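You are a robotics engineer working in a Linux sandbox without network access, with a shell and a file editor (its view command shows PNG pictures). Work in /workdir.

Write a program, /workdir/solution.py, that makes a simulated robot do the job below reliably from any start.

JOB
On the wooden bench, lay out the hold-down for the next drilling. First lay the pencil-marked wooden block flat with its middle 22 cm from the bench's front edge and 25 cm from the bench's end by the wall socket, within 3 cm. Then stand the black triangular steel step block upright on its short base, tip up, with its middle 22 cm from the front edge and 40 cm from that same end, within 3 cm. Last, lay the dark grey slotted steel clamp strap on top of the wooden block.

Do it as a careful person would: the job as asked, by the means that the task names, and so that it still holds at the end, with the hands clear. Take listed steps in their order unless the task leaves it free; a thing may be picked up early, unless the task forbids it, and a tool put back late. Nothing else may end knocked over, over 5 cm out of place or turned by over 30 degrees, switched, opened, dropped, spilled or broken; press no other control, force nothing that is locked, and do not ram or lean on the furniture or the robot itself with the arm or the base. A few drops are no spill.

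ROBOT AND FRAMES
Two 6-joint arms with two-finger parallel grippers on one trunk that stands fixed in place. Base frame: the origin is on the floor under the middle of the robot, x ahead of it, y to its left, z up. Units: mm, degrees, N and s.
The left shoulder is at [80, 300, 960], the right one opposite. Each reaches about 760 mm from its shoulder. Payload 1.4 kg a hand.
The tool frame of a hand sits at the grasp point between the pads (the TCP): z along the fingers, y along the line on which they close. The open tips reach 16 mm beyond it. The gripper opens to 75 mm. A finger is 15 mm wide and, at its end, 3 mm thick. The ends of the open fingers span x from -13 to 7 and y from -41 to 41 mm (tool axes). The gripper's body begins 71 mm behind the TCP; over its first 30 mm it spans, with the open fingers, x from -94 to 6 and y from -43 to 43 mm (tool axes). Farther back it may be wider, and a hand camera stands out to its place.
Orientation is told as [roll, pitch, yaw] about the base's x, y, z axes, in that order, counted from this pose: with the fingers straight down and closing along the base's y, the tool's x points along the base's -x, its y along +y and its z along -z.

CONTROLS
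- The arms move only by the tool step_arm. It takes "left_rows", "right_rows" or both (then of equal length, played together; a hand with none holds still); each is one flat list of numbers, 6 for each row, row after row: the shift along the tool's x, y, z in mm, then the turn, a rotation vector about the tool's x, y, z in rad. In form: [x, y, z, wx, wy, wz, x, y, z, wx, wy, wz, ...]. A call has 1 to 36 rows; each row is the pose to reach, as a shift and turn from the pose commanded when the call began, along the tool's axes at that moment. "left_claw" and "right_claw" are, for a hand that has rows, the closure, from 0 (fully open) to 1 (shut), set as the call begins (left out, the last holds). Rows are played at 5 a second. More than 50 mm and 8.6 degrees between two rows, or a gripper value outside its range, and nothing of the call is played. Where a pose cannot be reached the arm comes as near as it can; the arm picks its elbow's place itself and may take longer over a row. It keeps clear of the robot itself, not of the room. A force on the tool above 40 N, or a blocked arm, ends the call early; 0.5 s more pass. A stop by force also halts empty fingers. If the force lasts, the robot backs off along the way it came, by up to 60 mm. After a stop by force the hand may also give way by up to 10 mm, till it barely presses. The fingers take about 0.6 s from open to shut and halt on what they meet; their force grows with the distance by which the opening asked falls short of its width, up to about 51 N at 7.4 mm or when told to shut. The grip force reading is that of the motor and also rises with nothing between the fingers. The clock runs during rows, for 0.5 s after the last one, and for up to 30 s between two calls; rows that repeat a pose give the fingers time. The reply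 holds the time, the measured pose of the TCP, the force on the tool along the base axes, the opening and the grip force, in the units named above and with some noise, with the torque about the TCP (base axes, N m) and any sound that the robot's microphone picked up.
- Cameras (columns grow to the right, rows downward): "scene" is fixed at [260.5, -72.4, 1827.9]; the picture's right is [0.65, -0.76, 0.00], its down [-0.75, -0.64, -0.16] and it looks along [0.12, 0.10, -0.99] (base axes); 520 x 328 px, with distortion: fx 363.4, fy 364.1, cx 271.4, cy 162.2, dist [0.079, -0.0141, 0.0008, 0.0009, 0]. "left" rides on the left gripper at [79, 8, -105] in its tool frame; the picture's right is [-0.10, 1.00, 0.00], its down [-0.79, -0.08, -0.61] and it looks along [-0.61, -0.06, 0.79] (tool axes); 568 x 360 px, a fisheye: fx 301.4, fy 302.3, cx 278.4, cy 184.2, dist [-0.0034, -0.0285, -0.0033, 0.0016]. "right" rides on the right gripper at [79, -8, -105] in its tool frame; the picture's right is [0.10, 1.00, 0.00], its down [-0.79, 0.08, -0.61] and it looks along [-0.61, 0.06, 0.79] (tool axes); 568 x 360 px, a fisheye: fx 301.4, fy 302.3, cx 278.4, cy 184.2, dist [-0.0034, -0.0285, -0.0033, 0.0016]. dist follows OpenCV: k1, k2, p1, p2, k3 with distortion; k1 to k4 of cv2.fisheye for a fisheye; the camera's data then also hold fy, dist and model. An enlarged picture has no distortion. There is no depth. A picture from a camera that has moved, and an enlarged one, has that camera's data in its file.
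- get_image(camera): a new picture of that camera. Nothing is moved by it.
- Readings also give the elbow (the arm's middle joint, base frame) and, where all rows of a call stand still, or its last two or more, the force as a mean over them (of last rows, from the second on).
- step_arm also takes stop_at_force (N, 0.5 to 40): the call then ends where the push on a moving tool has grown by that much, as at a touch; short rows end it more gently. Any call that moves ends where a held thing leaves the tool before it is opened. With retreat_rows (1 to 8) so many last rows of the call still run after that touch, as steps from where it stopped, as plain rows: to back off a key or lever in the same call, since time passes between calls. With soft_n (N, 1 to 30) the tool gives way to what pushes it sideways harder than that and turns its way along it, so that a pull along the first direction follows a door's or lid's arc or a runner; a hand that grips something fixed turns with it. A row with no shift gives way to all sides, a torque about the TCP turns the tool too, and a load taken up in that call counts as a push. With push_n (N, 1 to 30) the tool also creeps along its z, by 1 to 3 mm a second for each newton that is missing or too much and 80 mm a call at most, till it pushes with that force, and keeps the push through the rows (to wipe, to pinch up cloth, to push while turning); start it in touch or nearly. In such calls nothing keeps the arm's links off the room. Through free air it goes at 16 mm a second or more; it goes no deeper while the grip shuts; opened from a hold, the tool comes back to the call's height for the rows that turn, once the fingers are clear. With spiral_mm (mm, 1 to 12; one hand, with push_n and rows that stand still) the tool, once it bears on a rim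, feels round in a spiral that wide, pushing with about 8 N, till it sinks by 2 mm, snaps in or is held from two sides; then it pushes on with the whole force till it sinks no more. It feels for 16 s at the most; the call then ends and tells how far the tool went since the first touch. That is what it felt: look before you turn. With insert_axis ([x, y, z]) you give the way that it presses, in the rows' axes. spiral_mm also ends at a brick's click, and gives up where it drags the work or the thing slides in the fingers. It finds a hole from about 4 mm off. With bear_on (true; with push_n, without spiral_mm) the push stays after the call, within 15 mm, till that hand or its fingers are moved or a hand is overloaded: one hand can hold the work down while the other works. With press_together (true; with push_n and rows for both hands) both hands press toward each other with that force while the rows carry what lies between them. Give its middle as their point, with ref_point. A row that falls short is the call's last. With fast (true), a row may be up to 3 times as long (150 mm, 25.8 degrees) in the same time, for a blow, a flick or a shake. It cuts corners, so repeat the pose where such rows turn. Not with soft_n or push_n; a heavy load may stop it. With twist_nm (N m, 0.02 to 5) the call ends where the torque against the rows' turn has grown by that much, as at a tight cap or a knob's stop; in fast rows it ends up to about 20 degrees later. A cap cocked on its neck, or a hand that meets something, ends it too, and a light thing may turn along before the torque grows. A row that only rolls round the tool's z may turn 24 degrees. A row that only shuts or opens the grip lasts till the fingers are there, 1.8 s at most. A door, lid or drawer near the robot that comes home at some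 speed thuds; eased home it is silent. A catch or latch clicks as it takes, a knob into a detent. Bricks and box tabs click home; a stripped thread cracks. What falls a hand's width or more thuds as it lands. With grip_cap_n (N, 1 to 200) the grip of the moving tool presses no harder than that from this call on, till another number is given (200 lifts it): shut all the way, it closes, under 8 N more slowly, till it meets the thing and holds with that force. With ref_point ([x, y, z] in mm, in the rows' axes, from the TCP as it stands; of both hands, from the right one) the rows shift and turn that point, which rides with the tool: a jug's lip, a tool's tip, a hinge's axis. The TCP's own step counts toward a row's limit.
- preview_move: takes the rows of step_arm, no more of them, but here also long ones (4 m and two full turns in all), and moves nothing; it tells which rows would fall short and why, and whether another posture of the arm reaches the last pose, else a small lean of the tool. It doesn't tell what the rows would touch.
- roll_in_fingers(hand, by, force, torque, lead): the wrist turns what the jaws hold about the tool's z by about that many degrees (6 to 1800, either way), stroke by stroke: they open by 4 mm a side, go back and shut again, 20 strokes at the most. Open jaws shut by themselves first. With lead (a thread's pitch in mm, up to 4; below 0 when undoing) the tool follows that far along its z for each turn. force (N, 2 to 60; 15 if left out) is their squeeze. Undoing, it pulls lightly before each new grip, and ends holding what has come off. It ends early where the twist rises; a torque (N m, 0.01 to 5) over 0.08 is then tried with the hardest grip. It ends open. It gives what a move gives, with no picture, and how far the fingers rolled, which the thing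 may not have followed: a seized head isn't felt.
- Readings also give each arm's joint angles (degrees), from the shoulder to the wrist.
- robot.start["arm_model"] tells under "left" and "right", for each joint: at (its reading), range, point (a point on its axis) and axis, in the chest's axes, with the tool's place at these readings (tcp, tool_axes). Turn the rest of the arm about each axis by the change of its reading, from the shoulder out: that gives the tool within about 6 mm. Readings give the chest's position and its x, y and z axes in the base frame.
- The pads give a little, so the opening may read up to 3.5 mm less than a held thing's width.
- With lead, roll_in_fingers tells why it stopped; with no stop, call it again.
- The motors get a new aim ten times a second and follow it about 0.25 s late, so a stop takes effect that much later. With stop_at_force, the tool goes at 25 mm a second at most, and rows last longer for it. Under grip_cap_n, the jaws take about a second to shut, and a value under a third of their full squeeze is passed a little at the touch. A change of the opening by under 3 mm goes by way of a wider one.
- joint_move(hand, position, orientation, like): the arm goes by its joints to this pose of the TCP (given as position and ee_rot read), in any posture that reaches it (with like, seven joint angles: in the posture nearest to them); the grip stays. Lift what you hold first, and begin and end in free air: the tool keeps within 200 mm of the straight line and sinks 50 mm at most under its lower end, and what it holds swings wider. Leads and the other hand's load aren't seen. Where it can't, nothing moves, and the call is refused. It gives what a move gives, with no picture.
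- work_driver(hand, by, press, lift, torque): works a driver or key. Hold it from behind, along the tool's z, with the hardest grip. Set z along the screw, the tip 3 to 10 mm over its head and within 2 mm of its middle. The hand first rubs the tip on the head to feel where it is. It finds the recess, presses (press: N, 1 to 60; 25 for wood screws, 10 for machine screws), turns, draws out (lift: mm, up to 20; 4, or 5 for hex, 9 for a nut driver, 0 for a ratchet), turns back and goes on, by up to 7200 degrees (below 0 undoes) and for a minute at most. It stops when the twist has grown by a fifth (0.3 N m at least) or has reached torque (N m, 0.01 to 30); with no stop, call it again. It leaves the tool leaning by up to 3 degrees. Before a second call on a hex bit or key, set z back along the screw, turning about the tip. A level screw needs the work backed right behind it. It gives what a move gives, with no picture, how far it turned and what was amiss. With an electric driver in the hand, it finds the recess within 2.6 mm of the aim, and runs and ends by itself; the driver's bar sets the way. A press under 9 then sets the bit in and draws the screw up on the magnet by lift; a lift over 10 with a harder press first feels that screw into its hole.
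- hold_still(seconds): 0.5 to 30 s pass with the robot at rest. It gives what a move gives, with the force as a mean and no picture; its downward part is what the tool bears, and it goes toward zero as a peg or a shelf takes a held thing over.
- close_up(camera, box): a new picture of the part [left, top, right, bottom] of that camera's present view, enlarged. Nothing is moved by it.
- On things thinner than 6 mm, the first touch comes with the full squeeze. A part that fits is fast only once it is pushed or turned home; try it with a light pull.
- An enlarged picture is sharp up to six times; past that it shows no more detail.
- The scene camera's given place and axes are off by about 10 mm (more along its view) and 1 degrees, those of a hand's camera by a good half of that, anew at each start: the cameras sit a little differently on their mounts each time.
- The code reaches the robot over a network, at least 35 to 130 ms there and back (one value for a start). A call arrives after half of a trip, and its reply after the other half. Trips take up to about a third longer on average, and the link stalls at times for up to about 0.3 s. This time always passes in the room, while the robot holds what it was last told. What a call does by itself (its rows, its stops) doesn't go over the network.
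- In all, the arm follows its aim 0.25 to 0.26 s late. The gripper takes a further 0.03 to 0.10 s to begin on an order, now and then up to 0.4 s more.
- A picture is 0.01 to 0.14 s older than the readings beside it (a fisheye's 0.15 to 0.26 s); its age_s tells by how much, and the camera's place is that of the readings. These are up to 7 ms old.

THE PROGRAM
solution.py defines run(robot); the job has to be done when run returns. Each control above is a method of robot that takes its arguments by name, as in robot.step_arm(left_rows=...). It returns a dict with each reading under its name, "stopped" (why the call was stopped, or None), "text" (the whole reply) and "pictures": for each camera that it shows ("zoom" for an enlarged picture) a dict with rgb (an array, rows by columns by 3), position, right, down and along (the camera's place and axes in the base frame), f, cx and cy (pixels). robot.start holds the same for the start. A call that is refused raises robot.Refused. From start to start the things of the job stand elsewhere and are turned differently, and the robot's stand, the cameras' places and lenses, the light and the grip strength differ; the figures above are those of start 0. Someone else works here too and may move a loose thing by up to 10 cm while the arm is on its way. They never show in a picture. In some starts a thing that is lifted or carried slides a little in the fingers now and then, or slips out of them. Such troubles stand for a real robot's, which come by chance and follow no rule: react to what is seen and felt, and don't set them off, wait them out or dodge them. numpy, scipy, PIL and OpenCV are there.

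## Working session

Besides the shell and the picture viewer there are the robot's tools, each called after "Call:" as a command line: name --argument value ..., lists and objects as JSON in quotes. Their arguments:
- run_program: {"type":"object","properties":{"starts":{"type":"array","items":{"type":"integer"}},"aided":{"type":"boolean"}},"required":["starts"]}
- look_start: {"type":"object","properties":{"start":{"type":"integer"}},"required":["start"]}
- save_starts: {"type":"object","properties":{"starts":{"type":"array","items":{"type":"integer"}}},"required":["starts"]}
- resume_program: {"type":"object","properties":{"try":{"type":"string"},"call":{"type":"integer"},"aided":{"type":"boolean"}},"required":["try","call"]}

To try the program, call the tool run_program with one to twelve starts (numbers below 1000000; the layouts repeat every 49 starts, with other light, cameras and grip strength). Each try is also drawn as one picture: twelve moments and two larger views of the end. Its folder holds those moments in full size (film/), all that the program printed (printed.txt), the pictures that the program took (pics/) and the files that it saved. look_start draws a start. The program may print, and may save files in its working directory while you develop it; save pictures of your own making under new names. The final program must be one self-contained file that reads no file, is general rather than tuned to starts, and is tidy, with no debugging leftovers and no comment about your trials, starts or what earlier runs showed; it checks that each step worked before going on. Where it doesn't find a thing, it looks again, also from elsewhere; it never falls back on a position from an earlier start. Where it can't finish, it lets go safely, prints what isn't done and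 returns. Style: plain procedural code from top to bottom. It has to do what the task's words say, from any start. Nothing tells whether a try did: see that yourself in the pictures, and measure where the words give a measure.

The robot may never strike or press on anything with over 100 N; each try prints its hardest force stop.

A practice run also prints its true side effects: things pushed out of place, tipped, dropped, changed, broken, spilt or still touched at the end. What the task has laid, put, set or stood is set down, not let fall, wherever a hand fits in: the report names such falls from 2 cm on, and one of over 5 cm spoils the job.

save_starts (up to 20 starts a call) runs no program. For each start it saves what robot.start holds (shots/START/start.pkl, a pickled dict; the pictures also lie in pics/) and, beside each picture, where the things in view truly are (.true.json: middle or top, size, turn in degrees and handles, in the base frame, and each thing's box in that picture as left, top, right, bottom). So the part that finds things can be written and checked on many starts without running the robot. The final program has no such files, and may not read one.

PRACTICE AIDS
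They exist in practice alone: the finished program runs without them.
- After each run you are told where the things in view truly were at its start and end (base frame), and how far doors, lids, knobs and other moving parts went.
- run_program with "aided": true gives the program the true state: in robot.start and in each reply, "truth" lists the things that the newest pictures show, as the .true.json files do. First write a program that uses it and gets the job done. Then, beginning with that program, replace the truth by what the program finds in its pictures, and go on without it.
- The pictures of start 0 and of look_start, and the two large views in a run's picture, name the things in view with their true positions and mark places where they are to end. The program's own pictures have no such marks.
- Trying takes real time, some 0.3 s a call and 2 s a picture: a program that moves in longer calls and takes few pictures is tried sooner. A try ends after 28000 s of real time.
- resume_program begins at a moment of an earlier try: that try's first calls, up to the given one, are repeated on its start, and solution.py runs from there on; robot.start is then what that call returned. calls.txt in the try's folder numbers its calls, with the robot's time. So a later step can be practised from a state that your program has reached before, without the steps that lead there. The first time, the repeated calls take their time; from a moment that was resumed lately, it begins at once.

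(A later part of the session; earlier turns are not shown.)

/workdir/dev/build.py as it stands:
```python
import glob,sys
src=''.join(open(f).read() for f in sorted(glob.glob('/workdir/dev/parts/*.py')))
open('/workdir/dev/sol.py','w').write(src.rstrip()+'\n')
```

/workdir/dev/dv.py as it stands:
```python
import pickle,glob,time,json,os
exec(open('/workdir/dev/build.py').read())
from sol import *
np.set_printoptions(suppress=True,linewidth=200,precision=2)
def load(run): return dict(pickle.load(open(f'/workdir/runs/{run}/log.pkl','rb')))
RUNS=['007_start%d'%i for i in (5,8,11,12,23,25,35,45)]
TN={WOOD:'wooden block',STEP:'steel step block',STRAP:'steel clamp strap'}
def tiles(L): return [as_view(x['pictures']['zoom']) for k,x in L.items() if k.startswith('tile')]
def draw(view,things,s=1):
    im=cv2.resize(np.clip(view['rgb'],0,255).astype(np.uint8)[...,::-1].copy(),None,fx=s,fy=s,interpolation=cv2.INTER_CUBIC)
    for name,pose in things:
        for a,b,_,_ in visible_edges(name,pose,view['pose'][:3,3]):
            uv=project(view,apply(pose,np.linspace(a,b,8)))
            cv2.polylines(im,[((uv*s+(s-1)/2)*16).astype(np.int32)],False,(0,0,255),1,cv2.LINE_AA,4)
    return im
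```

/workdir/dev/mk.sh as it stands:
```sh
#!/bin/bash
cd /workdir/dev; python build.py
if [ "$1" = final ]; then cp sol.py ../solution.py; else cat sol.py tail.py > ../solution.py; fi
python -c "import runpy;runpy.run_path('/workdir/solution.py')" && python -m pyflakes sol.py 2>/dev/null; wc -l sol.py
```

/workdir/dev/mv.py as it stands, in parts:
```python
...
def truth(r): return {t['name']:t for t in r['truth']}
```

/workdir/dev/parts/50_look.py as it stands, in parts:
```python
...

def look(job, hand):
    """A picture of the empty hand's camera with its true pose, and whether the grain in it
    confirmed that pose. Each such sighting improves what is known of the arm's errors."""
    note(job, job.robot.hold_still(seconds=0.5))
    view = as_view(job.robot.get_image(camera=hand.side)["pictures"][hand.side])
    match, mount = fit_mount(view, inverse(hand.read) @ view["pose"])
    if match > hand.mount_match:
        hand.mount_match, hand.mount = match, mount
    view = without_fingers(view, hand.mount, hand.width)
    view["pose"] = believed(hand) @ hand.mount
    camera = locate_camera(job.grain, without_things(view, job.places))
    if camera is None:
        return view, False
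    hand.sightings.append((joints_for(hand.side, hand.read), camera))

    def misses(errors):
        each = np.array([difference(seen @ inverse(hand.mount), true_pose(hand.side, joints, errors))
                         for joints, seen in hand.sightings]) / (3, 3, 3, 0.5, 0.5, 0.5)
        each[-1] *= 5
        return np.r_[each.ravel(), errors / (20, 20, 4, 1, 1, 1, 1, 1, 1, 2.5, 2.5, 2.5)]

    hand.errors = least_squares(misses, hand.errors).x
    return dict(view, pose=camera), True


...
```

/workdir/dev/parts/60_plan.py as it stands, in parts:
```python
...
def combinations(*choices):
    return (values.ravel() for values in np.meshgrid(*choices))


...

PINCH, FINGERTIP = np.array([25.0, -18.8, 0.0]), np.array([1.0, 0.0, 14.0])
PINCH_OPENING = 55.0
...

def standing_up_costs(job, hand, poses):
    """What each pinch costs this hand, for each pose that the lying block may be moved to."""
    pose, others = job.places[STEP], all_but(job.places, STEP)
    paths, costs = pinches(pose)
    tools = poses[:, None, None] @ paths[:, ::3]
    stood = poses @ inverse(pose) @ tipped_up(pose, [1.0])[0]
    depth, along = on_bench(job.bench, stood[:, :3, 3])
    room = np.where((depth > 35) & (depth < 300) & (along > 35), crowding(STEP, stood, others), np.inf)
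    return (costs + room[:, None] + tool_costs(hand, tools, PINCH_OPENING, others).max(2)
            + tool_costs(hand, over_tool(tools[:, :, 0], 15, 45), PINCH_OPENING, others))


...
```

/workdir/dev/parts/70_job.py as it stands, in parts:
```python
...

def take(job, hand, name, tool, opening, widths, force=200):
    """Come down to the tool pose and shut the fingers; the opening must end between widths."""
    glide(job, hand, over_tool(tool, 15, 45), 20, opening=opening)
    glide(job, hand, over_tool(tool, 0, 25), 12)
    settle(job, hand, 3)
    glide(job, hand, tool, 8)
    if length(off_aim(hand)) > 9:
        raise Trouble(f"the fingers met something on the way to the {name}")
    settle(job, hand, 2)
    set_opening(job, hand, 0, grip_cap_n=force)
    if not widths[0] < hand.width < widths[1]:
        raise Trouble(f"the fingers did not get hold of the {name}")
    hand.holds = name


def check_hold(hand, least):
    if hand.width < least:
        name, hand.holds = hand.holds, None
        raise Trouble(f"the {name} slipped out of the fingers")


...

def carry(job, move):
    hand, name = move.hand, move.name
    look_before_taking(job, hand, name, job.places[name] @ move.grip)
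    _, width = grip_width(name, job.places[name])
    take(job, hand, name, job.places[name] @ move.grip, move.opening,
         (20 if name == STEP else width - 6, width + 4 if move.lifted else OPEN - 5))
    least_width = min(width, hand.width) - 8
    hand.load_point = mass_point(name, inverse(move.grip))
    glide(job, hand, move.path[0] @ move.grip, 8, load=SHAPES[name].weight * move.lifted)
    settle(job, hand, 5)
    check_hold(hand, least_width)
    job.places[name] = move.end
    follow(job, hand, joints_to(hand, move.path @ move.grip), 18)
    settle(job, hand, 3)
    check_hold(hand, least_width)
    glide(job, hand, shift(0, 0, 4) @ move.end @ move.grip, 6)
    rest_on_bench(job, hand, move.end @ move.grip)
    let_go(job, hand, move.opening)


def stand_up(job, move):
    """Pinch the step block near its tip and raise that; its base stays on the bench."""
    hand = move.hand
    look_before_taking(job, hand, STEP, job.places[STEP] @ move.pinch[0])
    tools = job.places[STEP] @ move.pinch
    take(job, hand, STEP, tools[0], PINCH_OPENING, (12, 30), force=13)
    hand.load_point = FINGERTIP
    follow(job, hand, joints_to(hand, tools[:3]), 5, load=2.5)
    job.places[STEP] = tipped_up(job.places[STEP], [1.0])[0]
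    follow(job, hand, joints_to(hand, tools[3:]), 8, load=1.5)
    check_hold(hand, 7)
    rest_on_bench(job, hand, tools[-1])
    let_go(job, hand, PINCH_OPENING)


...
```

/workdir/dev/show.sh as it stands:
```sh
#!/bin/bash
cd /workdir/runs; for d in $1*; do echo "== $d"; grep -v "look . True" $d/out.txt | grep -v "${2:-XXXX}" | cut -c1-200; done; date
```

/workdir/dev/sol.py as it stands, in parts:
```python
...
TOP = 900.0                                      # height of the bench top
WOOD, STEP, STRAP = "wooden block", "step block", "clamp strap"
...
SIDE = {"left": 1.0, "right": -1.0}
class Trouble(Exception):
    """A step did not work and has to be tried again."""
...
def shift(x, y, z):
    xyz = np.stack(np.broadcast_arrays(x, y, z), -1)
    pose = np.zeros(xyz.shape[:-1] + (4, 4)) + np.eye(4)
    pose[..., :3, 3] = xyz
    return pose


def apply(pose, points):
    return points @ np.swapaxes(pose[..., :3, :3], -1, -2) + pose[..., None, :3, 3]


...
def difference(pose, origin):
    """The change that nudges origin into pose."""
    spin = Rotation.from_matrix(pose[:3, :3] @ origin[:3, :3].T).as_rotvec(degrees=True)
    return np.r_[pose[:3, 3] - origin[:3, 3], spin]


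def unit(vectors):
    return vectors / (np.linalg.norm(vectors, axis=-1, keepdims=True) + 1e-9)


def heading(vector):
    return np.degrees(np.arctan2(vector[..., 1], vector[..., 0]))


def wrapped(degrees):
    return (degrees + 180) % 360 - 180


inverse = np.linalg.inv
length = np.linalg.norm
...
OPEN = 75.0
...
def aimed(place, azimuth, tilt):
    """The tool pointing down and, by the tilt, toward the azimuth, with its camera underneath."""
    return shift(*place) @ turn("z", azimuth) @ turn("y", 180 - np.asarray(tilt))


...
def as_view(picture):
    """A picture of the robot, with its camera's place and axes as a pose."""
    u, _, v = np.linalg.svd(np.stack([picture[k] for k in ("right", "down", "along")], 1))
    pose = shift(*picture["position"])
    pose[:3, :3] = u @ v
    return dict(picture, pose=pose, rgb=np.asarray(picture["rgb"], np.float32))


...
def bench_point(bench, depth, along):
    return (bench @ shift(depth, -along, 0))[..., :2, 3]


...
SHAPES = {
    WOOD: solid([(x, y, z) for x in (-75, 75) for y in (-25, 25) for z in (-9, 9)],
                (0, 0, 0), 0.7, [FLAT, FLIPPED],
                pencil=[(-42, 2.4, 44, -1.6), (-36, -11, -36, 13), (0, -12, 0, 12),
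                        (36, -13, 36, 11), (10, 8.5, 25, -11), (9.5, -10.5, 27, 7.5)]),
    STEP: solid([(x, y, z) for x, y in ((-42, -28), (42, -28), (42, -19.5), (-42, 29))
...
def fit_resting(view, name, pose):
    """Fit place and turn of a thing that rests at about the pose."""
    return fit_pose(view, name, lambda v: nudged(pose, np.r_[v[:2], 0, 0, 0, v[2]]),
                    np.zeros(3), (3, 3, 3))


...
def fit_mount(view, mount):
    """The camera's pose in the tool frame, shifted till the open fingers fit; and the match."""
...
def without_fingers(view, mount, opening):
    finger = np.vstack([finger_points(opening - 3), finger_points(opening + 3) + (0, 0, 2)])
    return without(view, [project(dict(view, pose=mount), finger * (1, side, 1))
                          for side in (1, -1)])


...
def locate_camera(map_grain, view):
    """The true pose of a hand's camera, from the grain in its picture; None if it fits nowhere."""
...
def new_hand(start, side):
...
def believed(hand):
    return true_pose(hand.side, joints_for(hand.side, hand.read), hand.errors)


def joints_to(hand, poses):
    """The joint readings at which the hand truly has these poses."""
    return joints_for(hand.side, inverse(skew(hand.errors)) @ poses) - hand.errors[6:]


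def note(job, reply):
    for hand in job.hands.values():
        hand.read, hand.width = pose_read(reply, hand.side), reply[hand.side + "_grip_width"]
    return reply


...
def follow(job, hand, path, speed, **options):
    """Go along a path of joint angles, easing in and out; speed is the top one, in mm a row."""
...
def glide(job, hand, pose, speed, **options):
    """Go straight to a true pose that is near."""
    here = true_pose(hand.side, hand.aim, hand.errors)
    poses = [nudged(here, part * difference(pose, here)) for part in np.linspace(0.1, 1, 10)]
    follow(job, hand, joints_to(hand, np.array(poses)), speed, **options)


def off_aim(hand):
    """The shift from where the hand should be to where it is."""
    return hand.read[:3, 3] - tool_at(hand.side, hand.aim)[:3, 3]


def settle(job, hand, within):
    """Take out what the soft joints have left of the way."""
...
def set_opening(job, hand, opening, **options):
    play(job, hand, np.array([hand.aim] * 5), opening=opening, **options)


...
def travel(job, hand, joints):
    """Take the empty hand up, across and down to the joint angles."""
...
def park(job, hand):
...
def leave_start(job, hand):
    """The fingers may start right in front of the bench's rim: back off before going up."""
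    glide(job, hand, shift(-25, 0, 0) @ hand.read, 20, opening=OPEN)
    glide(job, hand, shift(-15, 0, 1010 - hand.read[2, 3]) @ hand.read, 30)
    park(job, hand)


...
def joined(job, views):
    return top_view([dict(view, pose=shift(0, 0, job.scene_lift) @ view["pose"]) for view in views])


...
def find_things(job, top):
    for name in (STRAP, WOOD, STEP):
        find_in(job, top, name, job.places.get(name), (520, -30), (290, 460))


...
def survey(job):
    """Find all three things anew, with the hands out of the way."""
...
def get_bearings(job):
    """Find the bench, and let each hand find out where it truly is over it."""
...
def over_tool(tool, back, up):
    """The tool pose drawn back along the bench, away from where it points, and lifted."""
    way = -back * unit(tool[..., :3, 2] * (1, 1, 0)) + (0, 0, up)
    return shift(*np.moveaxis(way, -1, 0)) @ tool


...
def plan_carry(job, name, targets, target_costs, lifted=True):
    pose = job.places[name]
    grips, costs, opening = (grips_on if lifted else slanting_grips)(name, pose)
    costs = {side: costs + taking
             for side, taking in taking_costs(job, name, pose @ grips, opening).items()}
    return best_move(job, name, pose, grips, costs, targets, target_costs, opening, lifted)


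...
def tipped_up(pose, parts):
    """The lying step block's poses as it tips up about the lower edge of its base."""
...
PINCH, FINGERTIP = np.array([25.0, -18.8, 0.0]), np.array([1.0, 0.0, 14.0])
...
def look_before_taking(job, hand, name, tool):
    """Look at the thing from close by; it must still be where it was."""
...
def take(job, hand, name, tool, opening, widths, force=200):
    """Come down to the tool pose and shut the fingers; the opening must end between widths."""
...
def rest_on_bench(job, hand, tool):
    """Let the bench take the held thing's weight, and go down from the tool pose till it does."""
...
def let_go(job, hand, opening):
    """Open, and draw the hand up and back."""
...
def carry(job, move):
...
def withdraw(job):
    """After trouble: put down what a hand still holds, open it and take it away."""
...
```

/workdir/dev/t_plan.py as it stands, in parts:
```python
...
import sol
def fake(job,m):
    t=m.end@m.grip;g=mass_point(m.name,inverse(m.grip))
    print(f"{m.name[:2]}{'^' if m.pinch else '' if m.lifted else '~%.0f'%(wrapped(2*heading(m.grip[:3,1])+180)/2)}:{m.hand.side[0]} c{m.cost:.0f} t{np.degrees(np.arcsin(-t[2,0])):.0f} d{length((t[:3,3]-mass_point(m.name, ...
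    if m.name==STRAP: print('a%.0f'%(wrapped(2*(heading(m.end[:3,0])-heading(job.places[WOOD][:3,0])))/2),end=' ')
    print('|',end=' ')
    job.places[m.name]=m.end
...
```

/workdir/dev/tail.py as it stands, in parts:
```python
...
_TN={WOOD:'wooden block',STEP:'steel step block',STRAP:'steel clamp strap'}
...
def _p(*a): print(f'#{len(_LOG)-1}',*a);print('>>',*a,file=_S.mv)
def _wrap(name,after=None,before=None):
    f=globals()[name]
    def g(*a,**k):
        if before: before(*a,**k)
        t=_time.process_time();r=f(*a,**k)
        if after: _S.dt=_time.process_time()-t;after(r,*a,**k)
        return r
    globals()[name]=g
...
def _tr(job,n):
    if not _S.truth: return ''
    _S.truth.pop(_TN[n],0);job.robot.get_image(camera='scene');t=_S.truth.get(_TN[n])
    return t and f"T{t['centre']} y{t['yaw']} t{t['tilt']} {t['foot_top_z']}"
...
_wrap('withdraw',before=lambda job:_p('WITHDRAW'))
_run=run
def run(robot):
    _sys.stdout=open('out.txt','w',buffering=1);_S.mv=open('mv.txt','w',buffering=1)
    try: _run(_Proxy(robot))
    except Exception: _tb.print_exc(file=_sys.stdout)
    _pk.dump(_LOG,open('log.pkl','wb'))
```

```bash
cd /workdir/dev; python - <<'E'
from dv import *
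L=pickle.load(open(f'/workdir/runs/018_start0/log.pkl','rb'))
def tr(r): return [(t['centre'],t['tilt'],t['foot_top_z'][0]) for t in r.get('truth',[]) if 'step' in t['name']]
for i,(n,k,r) in enumerate(L):
    if n=='step_arm' and r['stopped']:
        print('--')
        for j in range(i-9,i+2):
            n,k,r=L[j]
            if n=='step_arm': print(j,'n%d'%(len(k['left_rows'])//6),k.get('grip_cap_n',''),r['left_grip_width'],r['left_grasp_force'],tr(r),(r['stopped'] or '')[:16])
E
```

```text
--
33 n7  22.1 15.1 [([431.0, -35.0, 925.0], 72, 900.0)] 
35 n11  22.1 15.1 [([454.0, -34.0, 942.0], 37, 900.0)] 
37 n8  22.1 14.2 [([483.0, -35.0, 943.0], 29, 900.0)] 
39 n3  22.1 14.7 [([487.0, -37.0, 943.0], 29, 900.0)] 
42 n19  0.0 0.1 [([448.0, -36.0, 913.0], 90, 900.0)] stopped in row 1
43 n5 200 54.5 0.1 [([448.0, -36.0, 913.0], 90, 900.0)] 
--
113 n7  19.8 6.3 [([458.0, -37.0, 923.0], 76, 900.0)] 
115 n11  19.4 10.1 [([481.0, -44.0, 937.0], 49, 900.0)] 
117 n8  19.4 9.7 [([510.0, -51.0, 939.0], 45, 900.0)] 
119 n3  19.4 9.5 [([515.0, -53.0, 938.0], 46, 900.0)] 
122 n19  17.1 12.8 [([463.0, -40.0, 913.0], 90, 900.0)] stopped in row 1
--
218 n5  54.5 0.1 [([444.0, -43.0, 913.0], 90, 900.0)] 
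219 n5  54.5 0.1 [([444.0, -43.0, 913.0], 90, 900.0)] 
220 n6  54.5 0.1 [([444.0, -43.0, 913.0], 90, 900.0)] 
221 n5 6 20.0 5.4 [([444.0, -44.0, 913.0], 90, 900.0)] 
223 n7  19.6 4.1 [([446.0, -42.0, 913.0], 90, 900.0)] 
225 n11  0.0 36.3 [([446.0, -43.0, 913.0], 90, 900.0)] stopped in row 1
226 n5 200 55.3 0.2 [([446.0, -43.0, 913.0], 90, 900.0)] 
--
232 n32  75.1 0.0 [([446.0, -43.0, 913.0], 90, 900.0)] 
235 n5  55.1 0.0 [([446.0, -43.0, 913.0], 90, 900.0)] 
236 n5  55.1 0.0 [([446.0, -43.0, 913.0], 90, 900.0)] 
237 n6  55.1 0.1 [([446.0, -43.0, 913.0], 90, 900.0)] 
238 n2  55.1 0.1 [([446.0, -43.0, 913.0], 90, 900.0)] 
239 n5 9 20.5 7.4 [([446.0, -43.0, 913.0], 90, 900.0)] 
241 n7  18.0 9.9 [([448.0, -43.0, 913.0], 90, 900.0)] stopped in row 6
```

```bash
cd /workdir/dev; cat > exp1.py <<'E'

def ppath(pose, px, slant, tilt2, zt, hang):
    y=-28+(8.5+(42-px)*48.5/84)/2
    pinch = apply(pose, np.array([[px,y,0.]]))[0]
    own = apply(inverse(pose), np.r_[pinch[:2], TOP+zt][None])
    tips = apply(tipped_up(pose, np.linspace(0, 1, 10)), own)[:, 0]
    full=tips.copy()
    tips[7:,:2]=tips[6,:2];tips[7:,2]=np.linspace(tips[6,2],tips[9,2]+hang,4)[1:]
    d=apply(pose,np.array([[0,0,0],[-np.cos(np.radians(slant)),np.sin(np.radians(slant)),0.]]))
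    tl=np.interp(np.arange(10),[1,6],[45,tilt2])
    return aimed(tips.T, heading(d[1]-d[0]), tl) @ shift(*-FINGERTIP)
def _run(robot):
    job = SimpleNamespace(
        robot=robot, hands={side: new_hand(robot.start, side) for side in SIDE},
        scene=as_view(robot.start["pictures"]["scene"]), scene_lift=0.0,
        bench=None, grain=None, free_radius=None, places={}, moves=dict.fromkeys(SHAPES, 0))
    for hand in job.hands.values():
        leave_start(job, hand)
    get_bearings(job)
    home=job.places[STEP]
    def T():
        _S.truth.pop(_TN[STEP],0);robot.get_image(camera=hand.side);t=_S.truth.get(_TN[STEP])
        return f"t{t['tilt']}/z{t['foot_top_z'][0]-900:.0f}/w{hand.width}/o{off_aim(hand)[2]:.0f}" if t else '?'
    for v in VARIANTS:
        out=[]
        try:
            side,px,slant,tilt2,zt,hang,force,load=v
            hand=job.hands[side]
            if job.places[STEP][2,0]>0.5:
                P=job.places[STEP];tools=ppath(home,25,0,45,9,0)
                a=heading(P[:3,2]);a=a if abs(wrapped(a))<90 else a+180
                t=aimed((*apply(P,PINCH[None])[0][:2],TOP+70),a,45)
                travel(job,hand,joints_to(hand,over_tool(t,0,50)));glide(job,hand,shift(45*np.cos(np.radians(a)),45*np.sin(np.radians(a)),50)@t,20)
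                set_opening(job,hand,0);glide(job,hand,shift(35*np.cos(np.radians(a)),35*np.sin(np.radians(a)),25)@t,10)
                glide(job,hand,shift(35*np.cos(np.radians(a)),35*np.sin(np.radians(a)),15)@t,10)
                glide(job,hand,over_tool(t,50,15),6);glide(job,hand,over_tool(t,50,60),20,opening=OPEN);survey(job)
                if job.places[STEP][2,0]>0.5: print('stands');break
            d=difference(job.places[STEP],home)
            if abs(d[5])>12 or length(d[:2])>50:
                carry(job,plan_carry(job,STEP,(shift(10,0,0)@home)[None],np.zeros(1)));survey(job)
            look_before_taking(job,hand,STEP,ppath(job.places[STEP],*v[1:6])[0])
            tools=ppath(job.places[STEP],*v[1:6])
            take(job,hand,STEP,tools[0],55,(5,35),force)
            hand.load_point=FINGERTIP
            follow(job, hand, joints_to(hand, tools[:3]), 7, load=4)
            follow(job, hand, joints_to(hand, tools[3:7]), 10);out.append(T())
            follow(job, hand, joints_to(hand, tools[7:]), 6, load=load);out.append(T())
            glide(job,hand,shift(0,0,-8)@tools[-1],6,load=0);out.append(T())
            print('VARIANT',v,' '.join(out));out=['lay']
            back=shift(*(-35*unit(tools[0,:3,2]*(1,1,0))))
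            follow(job, hand, joints_to(hand, np.array([shift(0,0,-3)@back@tools[6],back@back@tools[3],back@back@tools[0]])), 10, load=0)
            rest_on_bench(job,hand,back@back@tools[0])
            let_go(job,hand,55)
        except Trouble as e:
            if out!=['lay']: print('TROUBLE',v,' '.join(out),str(e)[:50],T())
            withdraw(job)
        park(job,hand);find_things(job,joined(job,[as_view(robot.close_up(camera='scene',box=[190,90,400,222])['pictures']['zoom'])]))
        if len(job.places)<3: survey(job)
        home=shift(*bench_point(job.bench,110,335),home[2,3])@shift(*-home[:3,3])@home
VARIANTS=[(s,px,2,t,9,3,f,l) for s,px,t,f,l in [('left',25,62,13,5),('left',25,62,18,5),('left',26.5,62,13,5),('right',25,62,13,5),('right',26.5,62,18,5),('left',23.5,62,18,5),('left',25,70,24,5),('right',23.5,70,13,5),('left',26.5,70,18,5),('left',23.5,62,13,4.3),('right',25,62,24,5),('left',25,55,13,5)]]
E
cat sol.py tail.py exp1.py > ../solution.py
```

```text
(no output)
```

Call:
run_program --starts '[5]' --aided true

```text
start 5: the program ran to its end; ended at 1037 s after 598 calls; force stops 0; side effects: none; picture: runs/019_start5/film.png
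truly, at the start (base frame, mm): wooden block middle [467.0, 116.0, 909.0], turned 0.0 degrees; side bench top top [693.0, -450.0, 900.0], turned -90.0 degrees; steel step block middle [428.0, -37.0, 913.0], turned -176.0 degrees; steel clamp strap middle [487.0, -348.0, 910.0], turned -95.0 degrees; left side bench drawer middle [566.0, -121.0, 778.0], slid to 0.0 (shut 0.0, open 415.0); microfibre cloth middle [570.0, -508.0, 903.0], its own corners [[451.0, -642.0, 903.0], [694.0, -629.0, 904.0], [684.0, -383.0, 903.0], [440.0, -395.0, 904.0]], 100% lying open; spare cap screw middle [468.0, -690.0, 916.0], turned 0.0 degrees
truly, at the end (base frame, mm): wooden block middle [467.0, 116.0, 909.0], turned 0.0 degrees; side bench top top [693.0, -450.0, 900.0], turned -90.0 degrees; steel step block middle [440.0, -37.0, 913.0], turned -175.0 degrees; steel clamp strap middle [487.0, -348.0, 910.0], turned -95.0 degrees; spare cap screw middle [468.0, -690.0, 916.0], turned 0.0 degrees; microfibre cloth middle [570.0, -508.0, 903.0], its own corners [[451.0, -642.0, 903.0], [694.0, -629.0, 904.0], [684.0, -383.0, 903.0], [440.0, -395.0, 904.0]], 100% lying open
truly, parts that move: left side bench drawer slides from 0 (shut) to 415 (open) mm: 0 at the start, 0 to 0 on the way, 0 at the end; pack two catch turns from 0 (shut) to 9 (open) degrees: -0 at the start, -0 to -0 on the way, -0 at the end; g clamp screw turns from 5000 (shut) to 0 (open) degrees: -0 at the start, -0 to -0 on the way, -0 at the end; g clamp pad slides from -25 (shut) to 42 (open) mm: -0 at the start, -0 to -0 on the way, -0 at the end
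```

```bash
cd /workdir/dev; ./show.sh 019 "took\|over w\|down w\|PLACES\|WITHDRAW"
```

```text
== 019_start5
#22 bench [384.7 294.4] -0.8 lift -17
VARIANT ('left', 25, 2, 62, 9, 3, 13, 5) t0/z0/w22.1/o8 t2/z0/w22.1/o3 t1/z0/w22.1/o6
VARIANT ('left', 25, 2, 62, 9, 3, 18, 5) t50/z0/w22.1/o-11 t32/z0/w22.1/o-7 t17/z0/w22.1/o3
VARIANT ('left', 26.5, 2, 62, 9, 3, 13, 5) t29/z0/w19.4/o1 t5/z0/w19.7/o2 t2/z0/w19.4/o6
VARIANT ('right', 25, 2, 62, 9, 3, 13, 5) t20/z0/w19.4/o7 t1/z0/w19.4/o3 t0/z0/w19.4/o9
VARIANT ('right', 26.5, 2, 62, 9, 3, 18, 5) t26/z0/w19.4/o2 t8/z0/w19.4/o1 t6/z0/w19.4/o7
VARIANT ('left', 23.5, 2, 62, 9, 3, 18, 5) t46/z0/w22.1/o-6 t44/z1/w22.1/o-10 t44/z0/w22.1/o-7
VARIANT ('left', 25, 2, 70, 9, 3, 24, 5) t1/z0/w17.0/o15 t1/z0/w14.3/o13 t1/z0/w14.3/o17
VARIANT ('right', 23.5, 2, 70, 9, 3, 13, 5) t27/z0/w19.4/o6 t13/z0/w19.4/o4 t12/z0/w19.4/o10
VARIANT ('left', 26.5, 2, 70, 9, 3, 18, 5) t21/z0/w19.4/o7 t8/z0/w19.4/o3 t6/z0/w19.4/o8
VARIANT ('left', 23.5, 2, 62, 9, 3, 13, 4.3) t19/z0/w22.1/o5 t1/z0/w22.1/o2 t1/z0/w22.1/o7
VARIANT ('right', 25, 2, 62, 9, 3, 24, 5) t26/z0/w19.4/o3 t13/z0/w19.4/o1 t11/z0/w19.4/o6
VARIANT ('left', 25, 2, 55, 9, 3, 13, 5) t9/z0/w19.7/o9 t2/z0/w19.4/o4 t2/z0/w19.4/o9
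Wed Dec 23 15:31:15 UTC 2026
```

```bash
cd /workdir/dev; python - <<'E'
p='parts/60_plan.py';s=open(p).read()
a=s.index('PINCH, FINGERTIP = ');b=s.index('def standing_up_costs')
s=s[:a]+'''PINCH, FINGERTIP = np.array([[26.5, -19.3, 0.0]]), np.array([1.0, 0.0, 14.0])
PINCH_OPENING = 55.0


def stood_up(pose):
    """Where the lying step block comes to stand: two thirds of the way up, it swings in under
    the fingers."""
    leaning, upright = tipped_up(pose, (2 / 3, 1))
    x, y, _ = (apply(leaning, PINCH) - apply(upright, PINCH))[0]
    return shift(x, y, 0) @ upright


def pinches(pose):
    """Ways to pinch the lying step block near its tip and raise that till the block stands:
    rows of tool poses in the block's own frame, and their costs."""
    own = apply(inverse(pose), np.minimum(apply(pose, PINCH), (np.inf, np.inf, TOP + 9)))
    tips = apply(tipped_up(pose, np.linspace(0, 2 / 3, 7)), own)[:, 0]
    rise = apply(stood_up(pose), own)[0, 2] + 3 - tips[-1, 2]
    tips = np.vstack([tips, tips[-1] + (0, 0, rise)])
    if abs(pose[2, 2]) > 0.7:
        # On its side, it swivels only between the very fingertips, best if the hand leans back.
        slant, first, last = combinations((2, 7), 45, (62, 55, 48))
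        pointing, costs = 180 - slant * np.sign(pose[2, 2]), (slant - 2) / 5 + (62 - last) / 5
    else:
        pointing, first = combinations((0, 180), np.arange(0, 46, 9))
        last, costs = first, ((first - 25) / 30) ** 2
    tilts = first[:, None] + (last - first)[:, None] * np.interp(range(8), (1, 6), (0, 1))
    tools = aimed(tips.T, heading(pose[:3, 0]) + pointing[:, None], tilts)
    return inverse(pose) @ tools @ shift(*-FINGERTIP), costs


'''+s[b:]
s=s.replace("paths[:, ::3]","paths[:, (0, 3, 7)]").replace("poses @ inverse(pose) @ tipped_up(pose, [1.0])[0]","poses @ inverse(pose) @ stood_up(pose)")
open(p,'w').write(s)

p='parts/50_look.py';s=open(p).read()
a=s.index('def look(job');b=s.index("    camera = locate_camera(")
s=s[:a]+'''def glance(job, hand):
    """A picture of the hand's camera, with the pose that the camera is believed to have."""
    note(job, job.robot.hold_still(seconds=0.5))
    view = as_view(job.robot.get_image(camera=hand.side)["pictures"][hand.side])
    if hand.width > OPEN - 1:
        match, mount = fit_mount(view, inverse(hand.read) @ view["pose"])
        if match > hand.mount_match:
            hand.mount_match, hand.mount = match, mount
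    return dict(without_fingers(view, hand.mount, hand.width), pose=believed(hand) @ hand.mount)


def look(job, hand):
    """A picture of the empty hand's camera with its true pose, and whether the grain in it
    confirmed that pose. Each such sighting improves what is known of the arm's errors."""
    view = glance(job, hand)
'''+s[b:]
open(p,'w').write(s)

p='parts/70_job.py';s=open(p).read()
s=s.replace('''    settle(job, hand, 3)
    glide(job, hand, tool, 8)
''','''    settle(job, hand, 3)
    check_still_there(job, hand, name)
    glide(job, hand, tool, 8)
''')
s=s.replace('''def take(job''','''def check_still_there(job, hand, name):
    match, pose = fit_resting(glance(job, hand), name, job.places[name])
    if match < (0.3 if name == WOOD else 0.6) or length(pose[:3, 3] - job.places[name][:3, 3]) > 12:
        raise Trouble(f"the {name} is no longer where it was")


def take(job''')
s=s.replace('''    follow(job, hand, joints_to(hand, tools[:3]), 5, load=2.5)
    job.places[STEP] = tipped_up(job.places[STEP], [1.0])[0]
    follow(job, hand, joints_to(hand, tools[3:]), 8, load=1.5)
''','''    follow(job, hand, joints_to(hand, tools[:3]), 7, load=4.0)
    job.places[STEP] = stood_up(job.places[STEP])
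    follow(job, hand, joints_to(hand, tools[3:-1]), 10)
    glide(job, hand, tools[-1], 6, load=5.0)
''')
s=s.replace('''    settle(job, hand, 5)
    check_hold(hand, least_width)
''','''    settle(job, hand, 5)
    check_hold(hand, least_width)
    in_hand(job, move, "lifted")
''').replace('''    settle(job, hand, 3)
    check_hold(hand, least_width)
''','''    settle(job, hand, 3)
    check_hold(hand, least_width)
    in_hand(job, move, "arrived")
''').replace('def carry(job','''def in_hand(job, move, tag):
    pass


def carry(job''')
open(p,'w').write(s)

s=open('tail.py').read()
s=s.replace("_run=run\n",'''_ST=[]
def _keep(tag,job,h,n,view,P): _ST.append(dict(tag=tag,call=len(_LOG)-1,name=n,view=dict(view,rgb=view['rgb'].astype(np.uint8)),expected=P,tool=believed(h),width=h.width,truth=_S.truth.get(_TN[n]),places=dict(job.places),bench=job.bench))
_wrap('glance',lambda v,job,h:setattr(_S,'view',v))
_cst=check_still_there
def check_still_there(job,h,n):
    try: _cst(job,h,n)
    finally:
        _keep('pre',job,h,n,_S.view,job.places[n]);m,P=fit_resting(_S.view,n,job.places[n]);_p('pre %.2f'%m,difference(P,job.places[n])[[0,1,5]])
def in_hand(job,m,tag): _keep(tag,job,m.hand,m.name,glance(job,m.hand),believed(m.hand)@inverse(m.grip))
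_run=run
''').replace("    _pk.dump(_LOG,open('log.pkl','wb'))","    _pk.dump(_LOG,open('log.pkl','wb'));_pk.dump(_ST,open('st.pkl','wb'))")
s=s.replace("_S.truth.pop(_TN[n],0);job.robot.get_image(camera='scene');t=","t=")
open('tail.py','w').write(s)
s=open('t_plan.py').read()
s=s.replace("def fake(job,m):\n","def fake(job,m):\n    if m.pinch is not None: job.places[STEP]=stood_up(job.places[STEP]);print('^'+m.hand.side[0],'c%.1f |'%m.cost,end=' ');return\n").replace("'^' if m.pinch else ","")
open('t_plan.py','w').write(s)
E
./mk.sh; (timeout 570 python t_plan.py $(seq 0 2 48) > /tmp/p0.txt &  timeout 570 python t_plan.py $(seq 1 2 47) > /tmp/p1.txt; wait); sort -n /tmp/p0.txt /tmp/p1.txt | sed 's/ d[0-9]* / /g; s/ | /|/g; s/ t\([0-9]\)/t\1/g; s/@220,250//g; s/@220,400//g' | cut -c1-150
```

```text
1488 sol.py
0 wo:l c0t40 |^l c0.0|st:r c0t40 |cl:l c0t40  a0|1s
1 wo:l c1t45 |^l c0.0|st:r c1t55 |cl:r c9t25 @80,480 a-57|cl:l c1t45  a0|3s
2 wo:l c0t35 |^l c0.0|st:r c0t45 |cl:r c9t40 @120,440 a-51|cl:l c0t40  a0|3s
3 wo:l c1t45 |^l c0.0|st:r c0t35 |cl:r c8t45  a0|1s
4 wo:l c0t40 |^l c0.0|st:r c0t40 |cl:r c2t45 @212,251 a5|1s
5 wo:l c0t40 |^l c0.0|st:r c0t40 |cl:r c2t45 @212,251 a5|1s
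6 wo:l c0t35 |^l c0.0|st:r c0t45 |cl:r c8t25 @80,480 a-43|cl:l c0t40  a-0|3s
7 wo:l c2t45 |^l c0.0|st:r c0t50 |cl:r c9t45 @204,247 a15|3s
8 wo:l c2t45 |^l c0.7|st:r c1t45 |cl:r c11t30 @80,360 a-67|cl:l c3t45 @212,248 a-5|3s
9 wo:r c1t40 |^l c0.0|st:r c1t40 |cl:r c8t25 @160,480 a-51|cl:r c1t45  a0|19s
10 wo:l c0t35 |^l c0.0|st:r c0t45 |cl:r c8t25 @80,480 a-39|cl:l c0t40  a-0|4s
11 wo:l c0t25 |^r c0.2|st:l c1t55 |cl:r c1t45  a0|2s
12 wo:l c1t45 |^l c0.0|st:r c1t55 |cl:r c9t30 @80,440 a-88|cl:l c1t45  a0|2s
13 wo:l c1t45 |^l c0.0|st:r c0t35 |cl:r c1t45  a0|1s
14 wo:l c0t40 |^l c0.0|st:r c0t40 |cl:r c2t45 @212,251 a5|1s
15 wo:l c0t40 |cl~20:r c10t44 @80,480 a-53|^l c0.0|st:r c0t40 |cl:l c1t45  a-0|4s
16 wo:r c0t35 |^l c0.0|st:r c0t25 |cl:r c8t35  a-0|15s
17 wo:l c1t45 |^l c0.0|st:r c0t35 |cl:r c1t45 @212,250 a0|1s
18 wo:l c2t45 |^l c0.0|st:r c1t45 |cl:r c9t45 @204,247 a15|3s
19 wo:l c0t40 |cl~-20:r c9t44 @200,560 a13|^l c0.0|st:r c0t25 |cl:r c0t40  a-0|5s
20 wo:l c1t45 |^l c0.0|st:r c1t50 |cl:r c10t30 @80,360 a-89|cl:l c2t45 @212,250 a0|3s
21 wo:l c0t40 |^l c0.0|st:r c0t25 |cl:r c0t35  a0|1s
22 wo:l c0t40 |^l c0.0|st:r c0t40 |cl:r c6t45 @212,251 a5|1s
23 wo:l c0t40 |^l c0.0|st:r c0t40 |cl:r c2t45 @212,251 a5|1s
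24 wo:l c1t45 |^l c0.0|st:r c0t35 |cl:r c1t45 @212,250 a0|1s
25 wo:l c2t45 |^l c0.0|st:l c3t60 |cl:r c10t35 @80,520 a-42|cl:l c3t45 @212,251 a-5|2s
26 wo:l c1t45 |^l c0.0|st:r c0t35 |cl:r c1t45 @212,250 a0|1s
27 wo:l c0t40 |cl~-40:r c17t48 @80,480 a-48|^l c0.0|st:r c0t40 |cl:l c1t45  a0|3s
28 wo:l c0t35 |^l c0.0|st:r c0t45 |cl:r c9t45 @196,253 a10|1s
29 wo:l c0t40 |^l c0.3|st:r c0t40 |cl:l c2t45  a0|1s
30 wo:l c0t40 |cl~-40:r c13t44 @80,480 a-49|^l c0.0|st:r c0t40 |cl:l c1t45  a0|3s
31 wo:l c2t45 |^l c0.0|st:r c0t50 |cl:r c9t45 @204,247 a15|3s
32 wo:l c0t40 |^l c0.0|st:r c0t40 |cl:l c1t45  a-0|1s
33 wo:r c0t35 |^l c0.0|st:r c0t25 |cl:r c0t35  a0|1s
34 wo:l c1t45 |^l c0.0|st:r c0t35 |cl:r c1t45 @212,250 a0|1s
35 wo:l c0t40 |^l c0.0|st:r c0t40 |cl:r c4t45 @212,251 a5|1s
36 wo:l c2t45 |^l c0.0|st:r c1t55 |cl:r c10t0 @80,440 a-43|cl:l c1t45 @212,249 a0|10s
37 wo:l c0t40 |^l c0.0|st:r c0t40 |cl:r c2t45 @212,251 a5|1s
38 wo:l c0t35 |^l c0.0|st:r c0t45 |cl:l c1t45  a0|1s
39 wo:l c1t45 |^l c0.0|st:r c1t55 |cl:r c9t25 @80,440 a-23|cl:l c2t45 @212,250 a0|3s
40 wo:l c0t40 |^l c0.0|st:r c0t40 |cl:r c2t45 @212,251 a5|1s
41 wo:l c1t45 |^l c0.0|st:r c1t55 |cl:r c9t30 @80,440 a90|cl:l c1t45  a-0|2s
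42 wo:l c1t45 |cl~-30:r c13t48 @80,480 a-59|^l c0.0|st:l c1t60 |cl:l c1t45  a0|2s
43 wo:l c0t40 |^l c0.0|st:r c0t40 |cl:r c2t45 @212,251 a5|1s
44 wo:l c0t40 |^l c0.0|st:r c0t40 |cl:r c4t45 @212,251 a5|1s
45 wo:r c0t35 |^l c0.0|st:r c0t25 |cl:r c0t35  a0|1s
46 wo:l c0t40 |^l c0.0|st:r c0t40 |cl:l c1t45  a0|1s
47 wo:l c0t40 |^l c0.0|st:r c0t40 |cl:r c4t45 @212,251 a5|1s
48 wo:l c1t45 |^l c0.0|st:r c0t35 |cl:r c1t45 @212,250 a0|1s
```

Call:
run_program --starts '[0,1,3,11,15,25]' --aided true

```text
start 0: the program ran to its end; ended at 368 s after 240 calls; force stops 0; side effects: none; picture: runs/020_start0/film.png
truly, at the start (base frame, mm): wooden block middle [464.0, 173.0, 909.0], turned 0.0 degrees; side bench top top [693.0, -450.0, 900.0], turned -90.0 degrees; steel step block middle [428.0, -37.0, 913.0], turned -176.0 degrees; steel clamp strap middle [415.0, -151.0, 910.0], turned -118.0 degrees; left side bench drawer middle [566.0, -121.0, 778.0], slid to 0.0 (shut 0.0, open 415.0); microfibre cloth middle [570.0, -508.0, 903.0], its own corners [[451.0, -642.0, 903.0], [694.0, -629.0, 904.0], [684.0, -383.0, 903.0], [440.0, -395.0, 904.0]], 100% lying open; spare cap screw middle [468.0, -690.0, 916.0], turned 0.0 degrees
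truly, at the end (base frame, mm): wooden block middle [461.0, 93.0, 909.0], turned 0.0 degrees; side bench top top [693.0, -450.0, 900.0], turned -90.0 degrees; steel step block middle [428.0, -37.0, 913.0], turned -176.0 degrees; steel clamp strap middle [415.0, -151.0, 910.0], turned -118.0 degrees; spare cap screw middle [468.0, -690.0, 916.0], turned 0.0 degrees
truly, parts that move: left side bench drawer slides from 0 (shut) to 415 (open) mm: 0 at the start, 0 to 0 on the way, 0 at the end; pack two catch turns from 0 (shut) to 9 (open) degrees: -0 at the start, -0 to -0 on the way, -0 at the end; g clamp screw turns from 5000 (shut) to 0 (open) degrees: -0 at the start, -0 to -0 on the way, -0 at the end

start 1: the program ran to its end; ended at 359 s after 238 calls; force stops 0; side effects: none; picture: runs/020_start1/film.png
truly, at the start (base frame, mm): wooden block middle [576.0, 277.0, 909.0], turned 0.0 degrees; side bench top top [743.0, -400.0, 900.0], turned -90.0 degrees; steel step block middle [478.0, 13.0, 913.0], turned -176.0 degrees; steel clamp strap middle [507.0, -242.0, 910.0], turned -126.0 degrees; microfibre cloth middle [620.0, -458.0, 903.0], its own corners [[501.0, -592.0, 903.0], [744.0, -579.0, 904.0], [734.0, -333.0, 903.0], [490.0, -345.0, 904.0]], 100% lying open; spare cap screw middle [518.0, -640.0, 916.0], turned 0.0 degrees; left side bench drawer middle [616.0, -71.0, 778.0], slid to 0.0 (shut 0.0, open 415.0)
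truly, at the end (base frame, mm): wooden block middle [576.0, 277.0, 909.0], turned 0.0 degrees; side bench top top [743.0, -400.0, 900.0], turned -90.0 degrees; steel step block middle [478.0, 13.0, 913.0], turned -176.0 degrees; steel clamp strap middle [507.0, -242.0, 910.0], turned -126.0 degrees; spare cap screw middle [518.0, -640.0, 916.0], turned 0.0 degrees
truly, parts that move: left side bench drawer slides from 0 (shut) to 415 (open) mm: 0 at the start, 0 to 0 on the way, 0 at the end; pack two catch turns from 0 (shut) to 9 (open) degrees: -0 at the start, -0 to -0 on the way, -0 at the end; g clamp screw turns from 5000 (shut) to 0 (open) degrees: -0 at the start, -0 to -0 on the way, -0 at the end

start 3: the program ran to its end; ended at 374 s after 282 calls; force stops 0; side effects: none; picture: runs/020_start3/film.png
truly, at the start (base frame, mm): wooden block middle [482.0, 156.0, 909.0], turned 0.0 degrees; side bench top top [693.0, -500.0, 900.0], turned -90.0 degrees; steel step block middle [428.0, -87.0, 913.0], turned -176.0 degrees; steel clamp strap middle [653.0, -328.0, 910.0], turned 134.0 degrees; left side bench drawer middle [566.0, -171.0, 778.0], slid to 0.0 (shut 0.0, open 415.0); microfibre cloth middle [570.0, -558.0, 903.0], its own corners [[451.0, -692.0, 903.0], [694.0, -679.0, 904.0], [684.0, -433.0, 903.0], [440.0, -445.0, 904.0]], 100% lying open
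truly, at the end (base frame, mm): wooden block middle [482.0, 156.0, 909.0], turned 0.0 degrees; side bench top top [693.0, -500.0, 900.0], turned -90.0 degrees; steel step block middle [428.0, -87.0, 913.0], turned -176.0 degrees; steel clamp strap middle [653.0, -328.0, 910.0], turned 134.0 degrees; spare cap screw middle [468.0, -740.0, 916.0], turned 0.0 degrees
truly, parts that move: left side bench drawer slides from 0 (shut) to 415 (open) mm: 0 at the start, 0 to 0 on the way, 0 at the end; pack two catch turns from 0 (shut) to 9 (open) degrees: -0 at the start, -0 to -0 on the way, -0 at the end; g clamp screw turns from 5000 (shut) to 0 (open) degrees: -0 at the start, -0 to -0 on the way, -0 at the end

start 11: the program ran to its end; ended at 351 s after 203 calls; force stops 0; side effects: none; picture: runs/020_start11/film.png
truly, at the start (base frame, mm): wooden block middle [336.0, 146.0, 909.0], turned 45.0 degrees; side bench top top [950.0, -182.0, 900.0], turned -45.0 degrees; steel step block middle [471.0, -77.0, 913.0], turned -131.0 degrees; steel clamp strap middle [548.0, -114.0, 910.0], turned 117.0 degrees; battery charger cord middle [701.0, 428.0, 936.0]; left side bench drawer middle [628.0, -39.0, 778.0], slid to 0.0 (shut 0.0, open 415.0); pack two catch middle [695.0, 200.0, 973.0], turned to -0.0 degrees (shut 0.0, open 9.0); battery charger middle [720.0, 225.0, 929.0], turned -45.0 degrees; battery charger plug middle [699.0, 515.0, 1100.0], turned -45.0 degrees; drill battery middle [734.0, 239.0, 975.0], turned -45.0 degrees
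truly, at the end (base frame, mm): wooden block middle [523.0, 96.0, 909.0], turned 20.0 degrees; steel step block middle [631.0, -9.0, 942.0], turned -117.0 degrees; steel clamp strap middle [526.0, 100.0, 928.0], turned 110.0 degrees
truly, parts that move: left side bench drawer slides from 0 (shut) to 415 (open) mm: 0 at the start, 0 to 0 on the way, 0 at the end; pack two catch turns from 0 (shut) to 9 (open) degrees: -0 at the start, -0 to -0 on the way, -0 at the end; g clamp screw turns from 5000 (shut) to 0 (open) degrees: -0 at the start, -0 to -0 on the way, -0 at the end; g clamp pad slides from -25 (shut) to 42 (open) mm: -0 at the start, -0 to -0 on the way, -0 at the end

start 15: the program ran to its end; ended at 365 s after 265 calls; force stops 0; side effects: none; picture: runs/020_start15/film.png
truly, at the start (base frame, mm): wooden block middle [519.0, 158.0, 909.0], turned 0.0 degrees; side bench top top [693.0, -450.0, 900.0], turned -90.0 degrees; steel step block middle [428.0, -37.0, 913.0], turned -176.0 degrees; steel clamp strap middle [598.0, -238.0, 910.0], turned 28.0 degrees; left side bench drawer middle [566.0, -121.0, 778.0], slid to 0.0 (shut 0.0, open 415.0); microfibre cloth middle [570.0, -508.0, 903.0], its own corners [[451.0, -642.0, 903.0], [694.0, -629.0, 904.0], [684.0, -383.0, 903.0], [440.0, -395.0, 904.0]], 100% lying open; spare cap screw middle [468.0, -690.0, 916.0], turned 0.0 degrees
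truly, at the end (base frame, mm): wooden block middle [577.0, 239.0, 909.0], turned -1.0 degrees; side bench top top [693.0, -450.0, 900.0], turned -90.0 degrees; steel step block middle [428.0, -37.0, 913.0], turned -176.0 degrees; steel clamp strap middle [598.0, -238.0, 910.0], turned 28.0 degrees; microfibre cloth middle [570.0, -508.0, 903.0], its own corners [[451.0, -642.0, 903.0], [694.0, -629.0, 904.0], [684.0, -383.0, 903.0], [440.0, -395.0, 904.0]], 100% lying open
truly, parts that move: left side bench drawer slides from 0 (shut) to 415 (open) mm: 0 at the start, 0 to 0 on the way, 0 at the end; pack two catch turns from 0 (shut) to 9 (open) degrees: -0 at the start, -0 to -0 on the way, -0 at the end; g clamp screw turns from 5000 (shut) to 0 (open) degrees: -0 at the start, -0 to -0 on the way, -0 at the end

start 25: the program ran to its end; ended at 390 s after 264 calls; force stops 0; side effects: none; picture: runs/020_start25/film.png
truly, at the start (base frame, mm): wooden block middle [597.0, 193.0, 909.0], turned 0.0 degrees; side bench top top [793.0, -350.0, 900.0], turned -90.0 degrees; steel step block middle [528.0, 63.0, 913.0], turned -176.0 degrees; steel clamp strap middle [517.0, -198.0, 910.0], turned -51.0 degrees; microfibre cloth middle [670.0, -408.0, 903.0], its own corners [[551.0, -542.0, 903.0], [794.0, -529.0, 904.0], [784.0, -283.0, 903.0], [540.0, -295.0, 904.0]], 100% lying open; spare cap screw middle [568.0, -590.0, 916.0], turned 0.0 degrees; left side bench drawer middle [666.0, -21.0, 778.0], slid to 0.0 (shut 0.0, open 415.0)
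truly, at the end (base frame, mm): wooden block middle [597.0, 193.0, 909.0], turned 0.0 degrees; side bench top top [793.0, -350.0, 900.0], turned -90.0 degrees; steel step block middle [528.0, 63.0, 913.0], turned -176.0 degrees; steel clamp strap middle [517.0, -198.0, 910.0], turned -51.0 degrees
truly, parts that move: left side bench drawer slides from 0 (shut) to 415 (open) mm: 0 at the start, 0 to 0 on the way, 0 at the end; pack two catch turns from 0 (shut) to 9 (open) degrees: -0 at the start, -0 to -0 on the way, -0 at the end; g clamp screw turns from 5000 (shut) to 0 (open) degrees: -0 at the start, -0 to -0 on the way, -0 at the end
```

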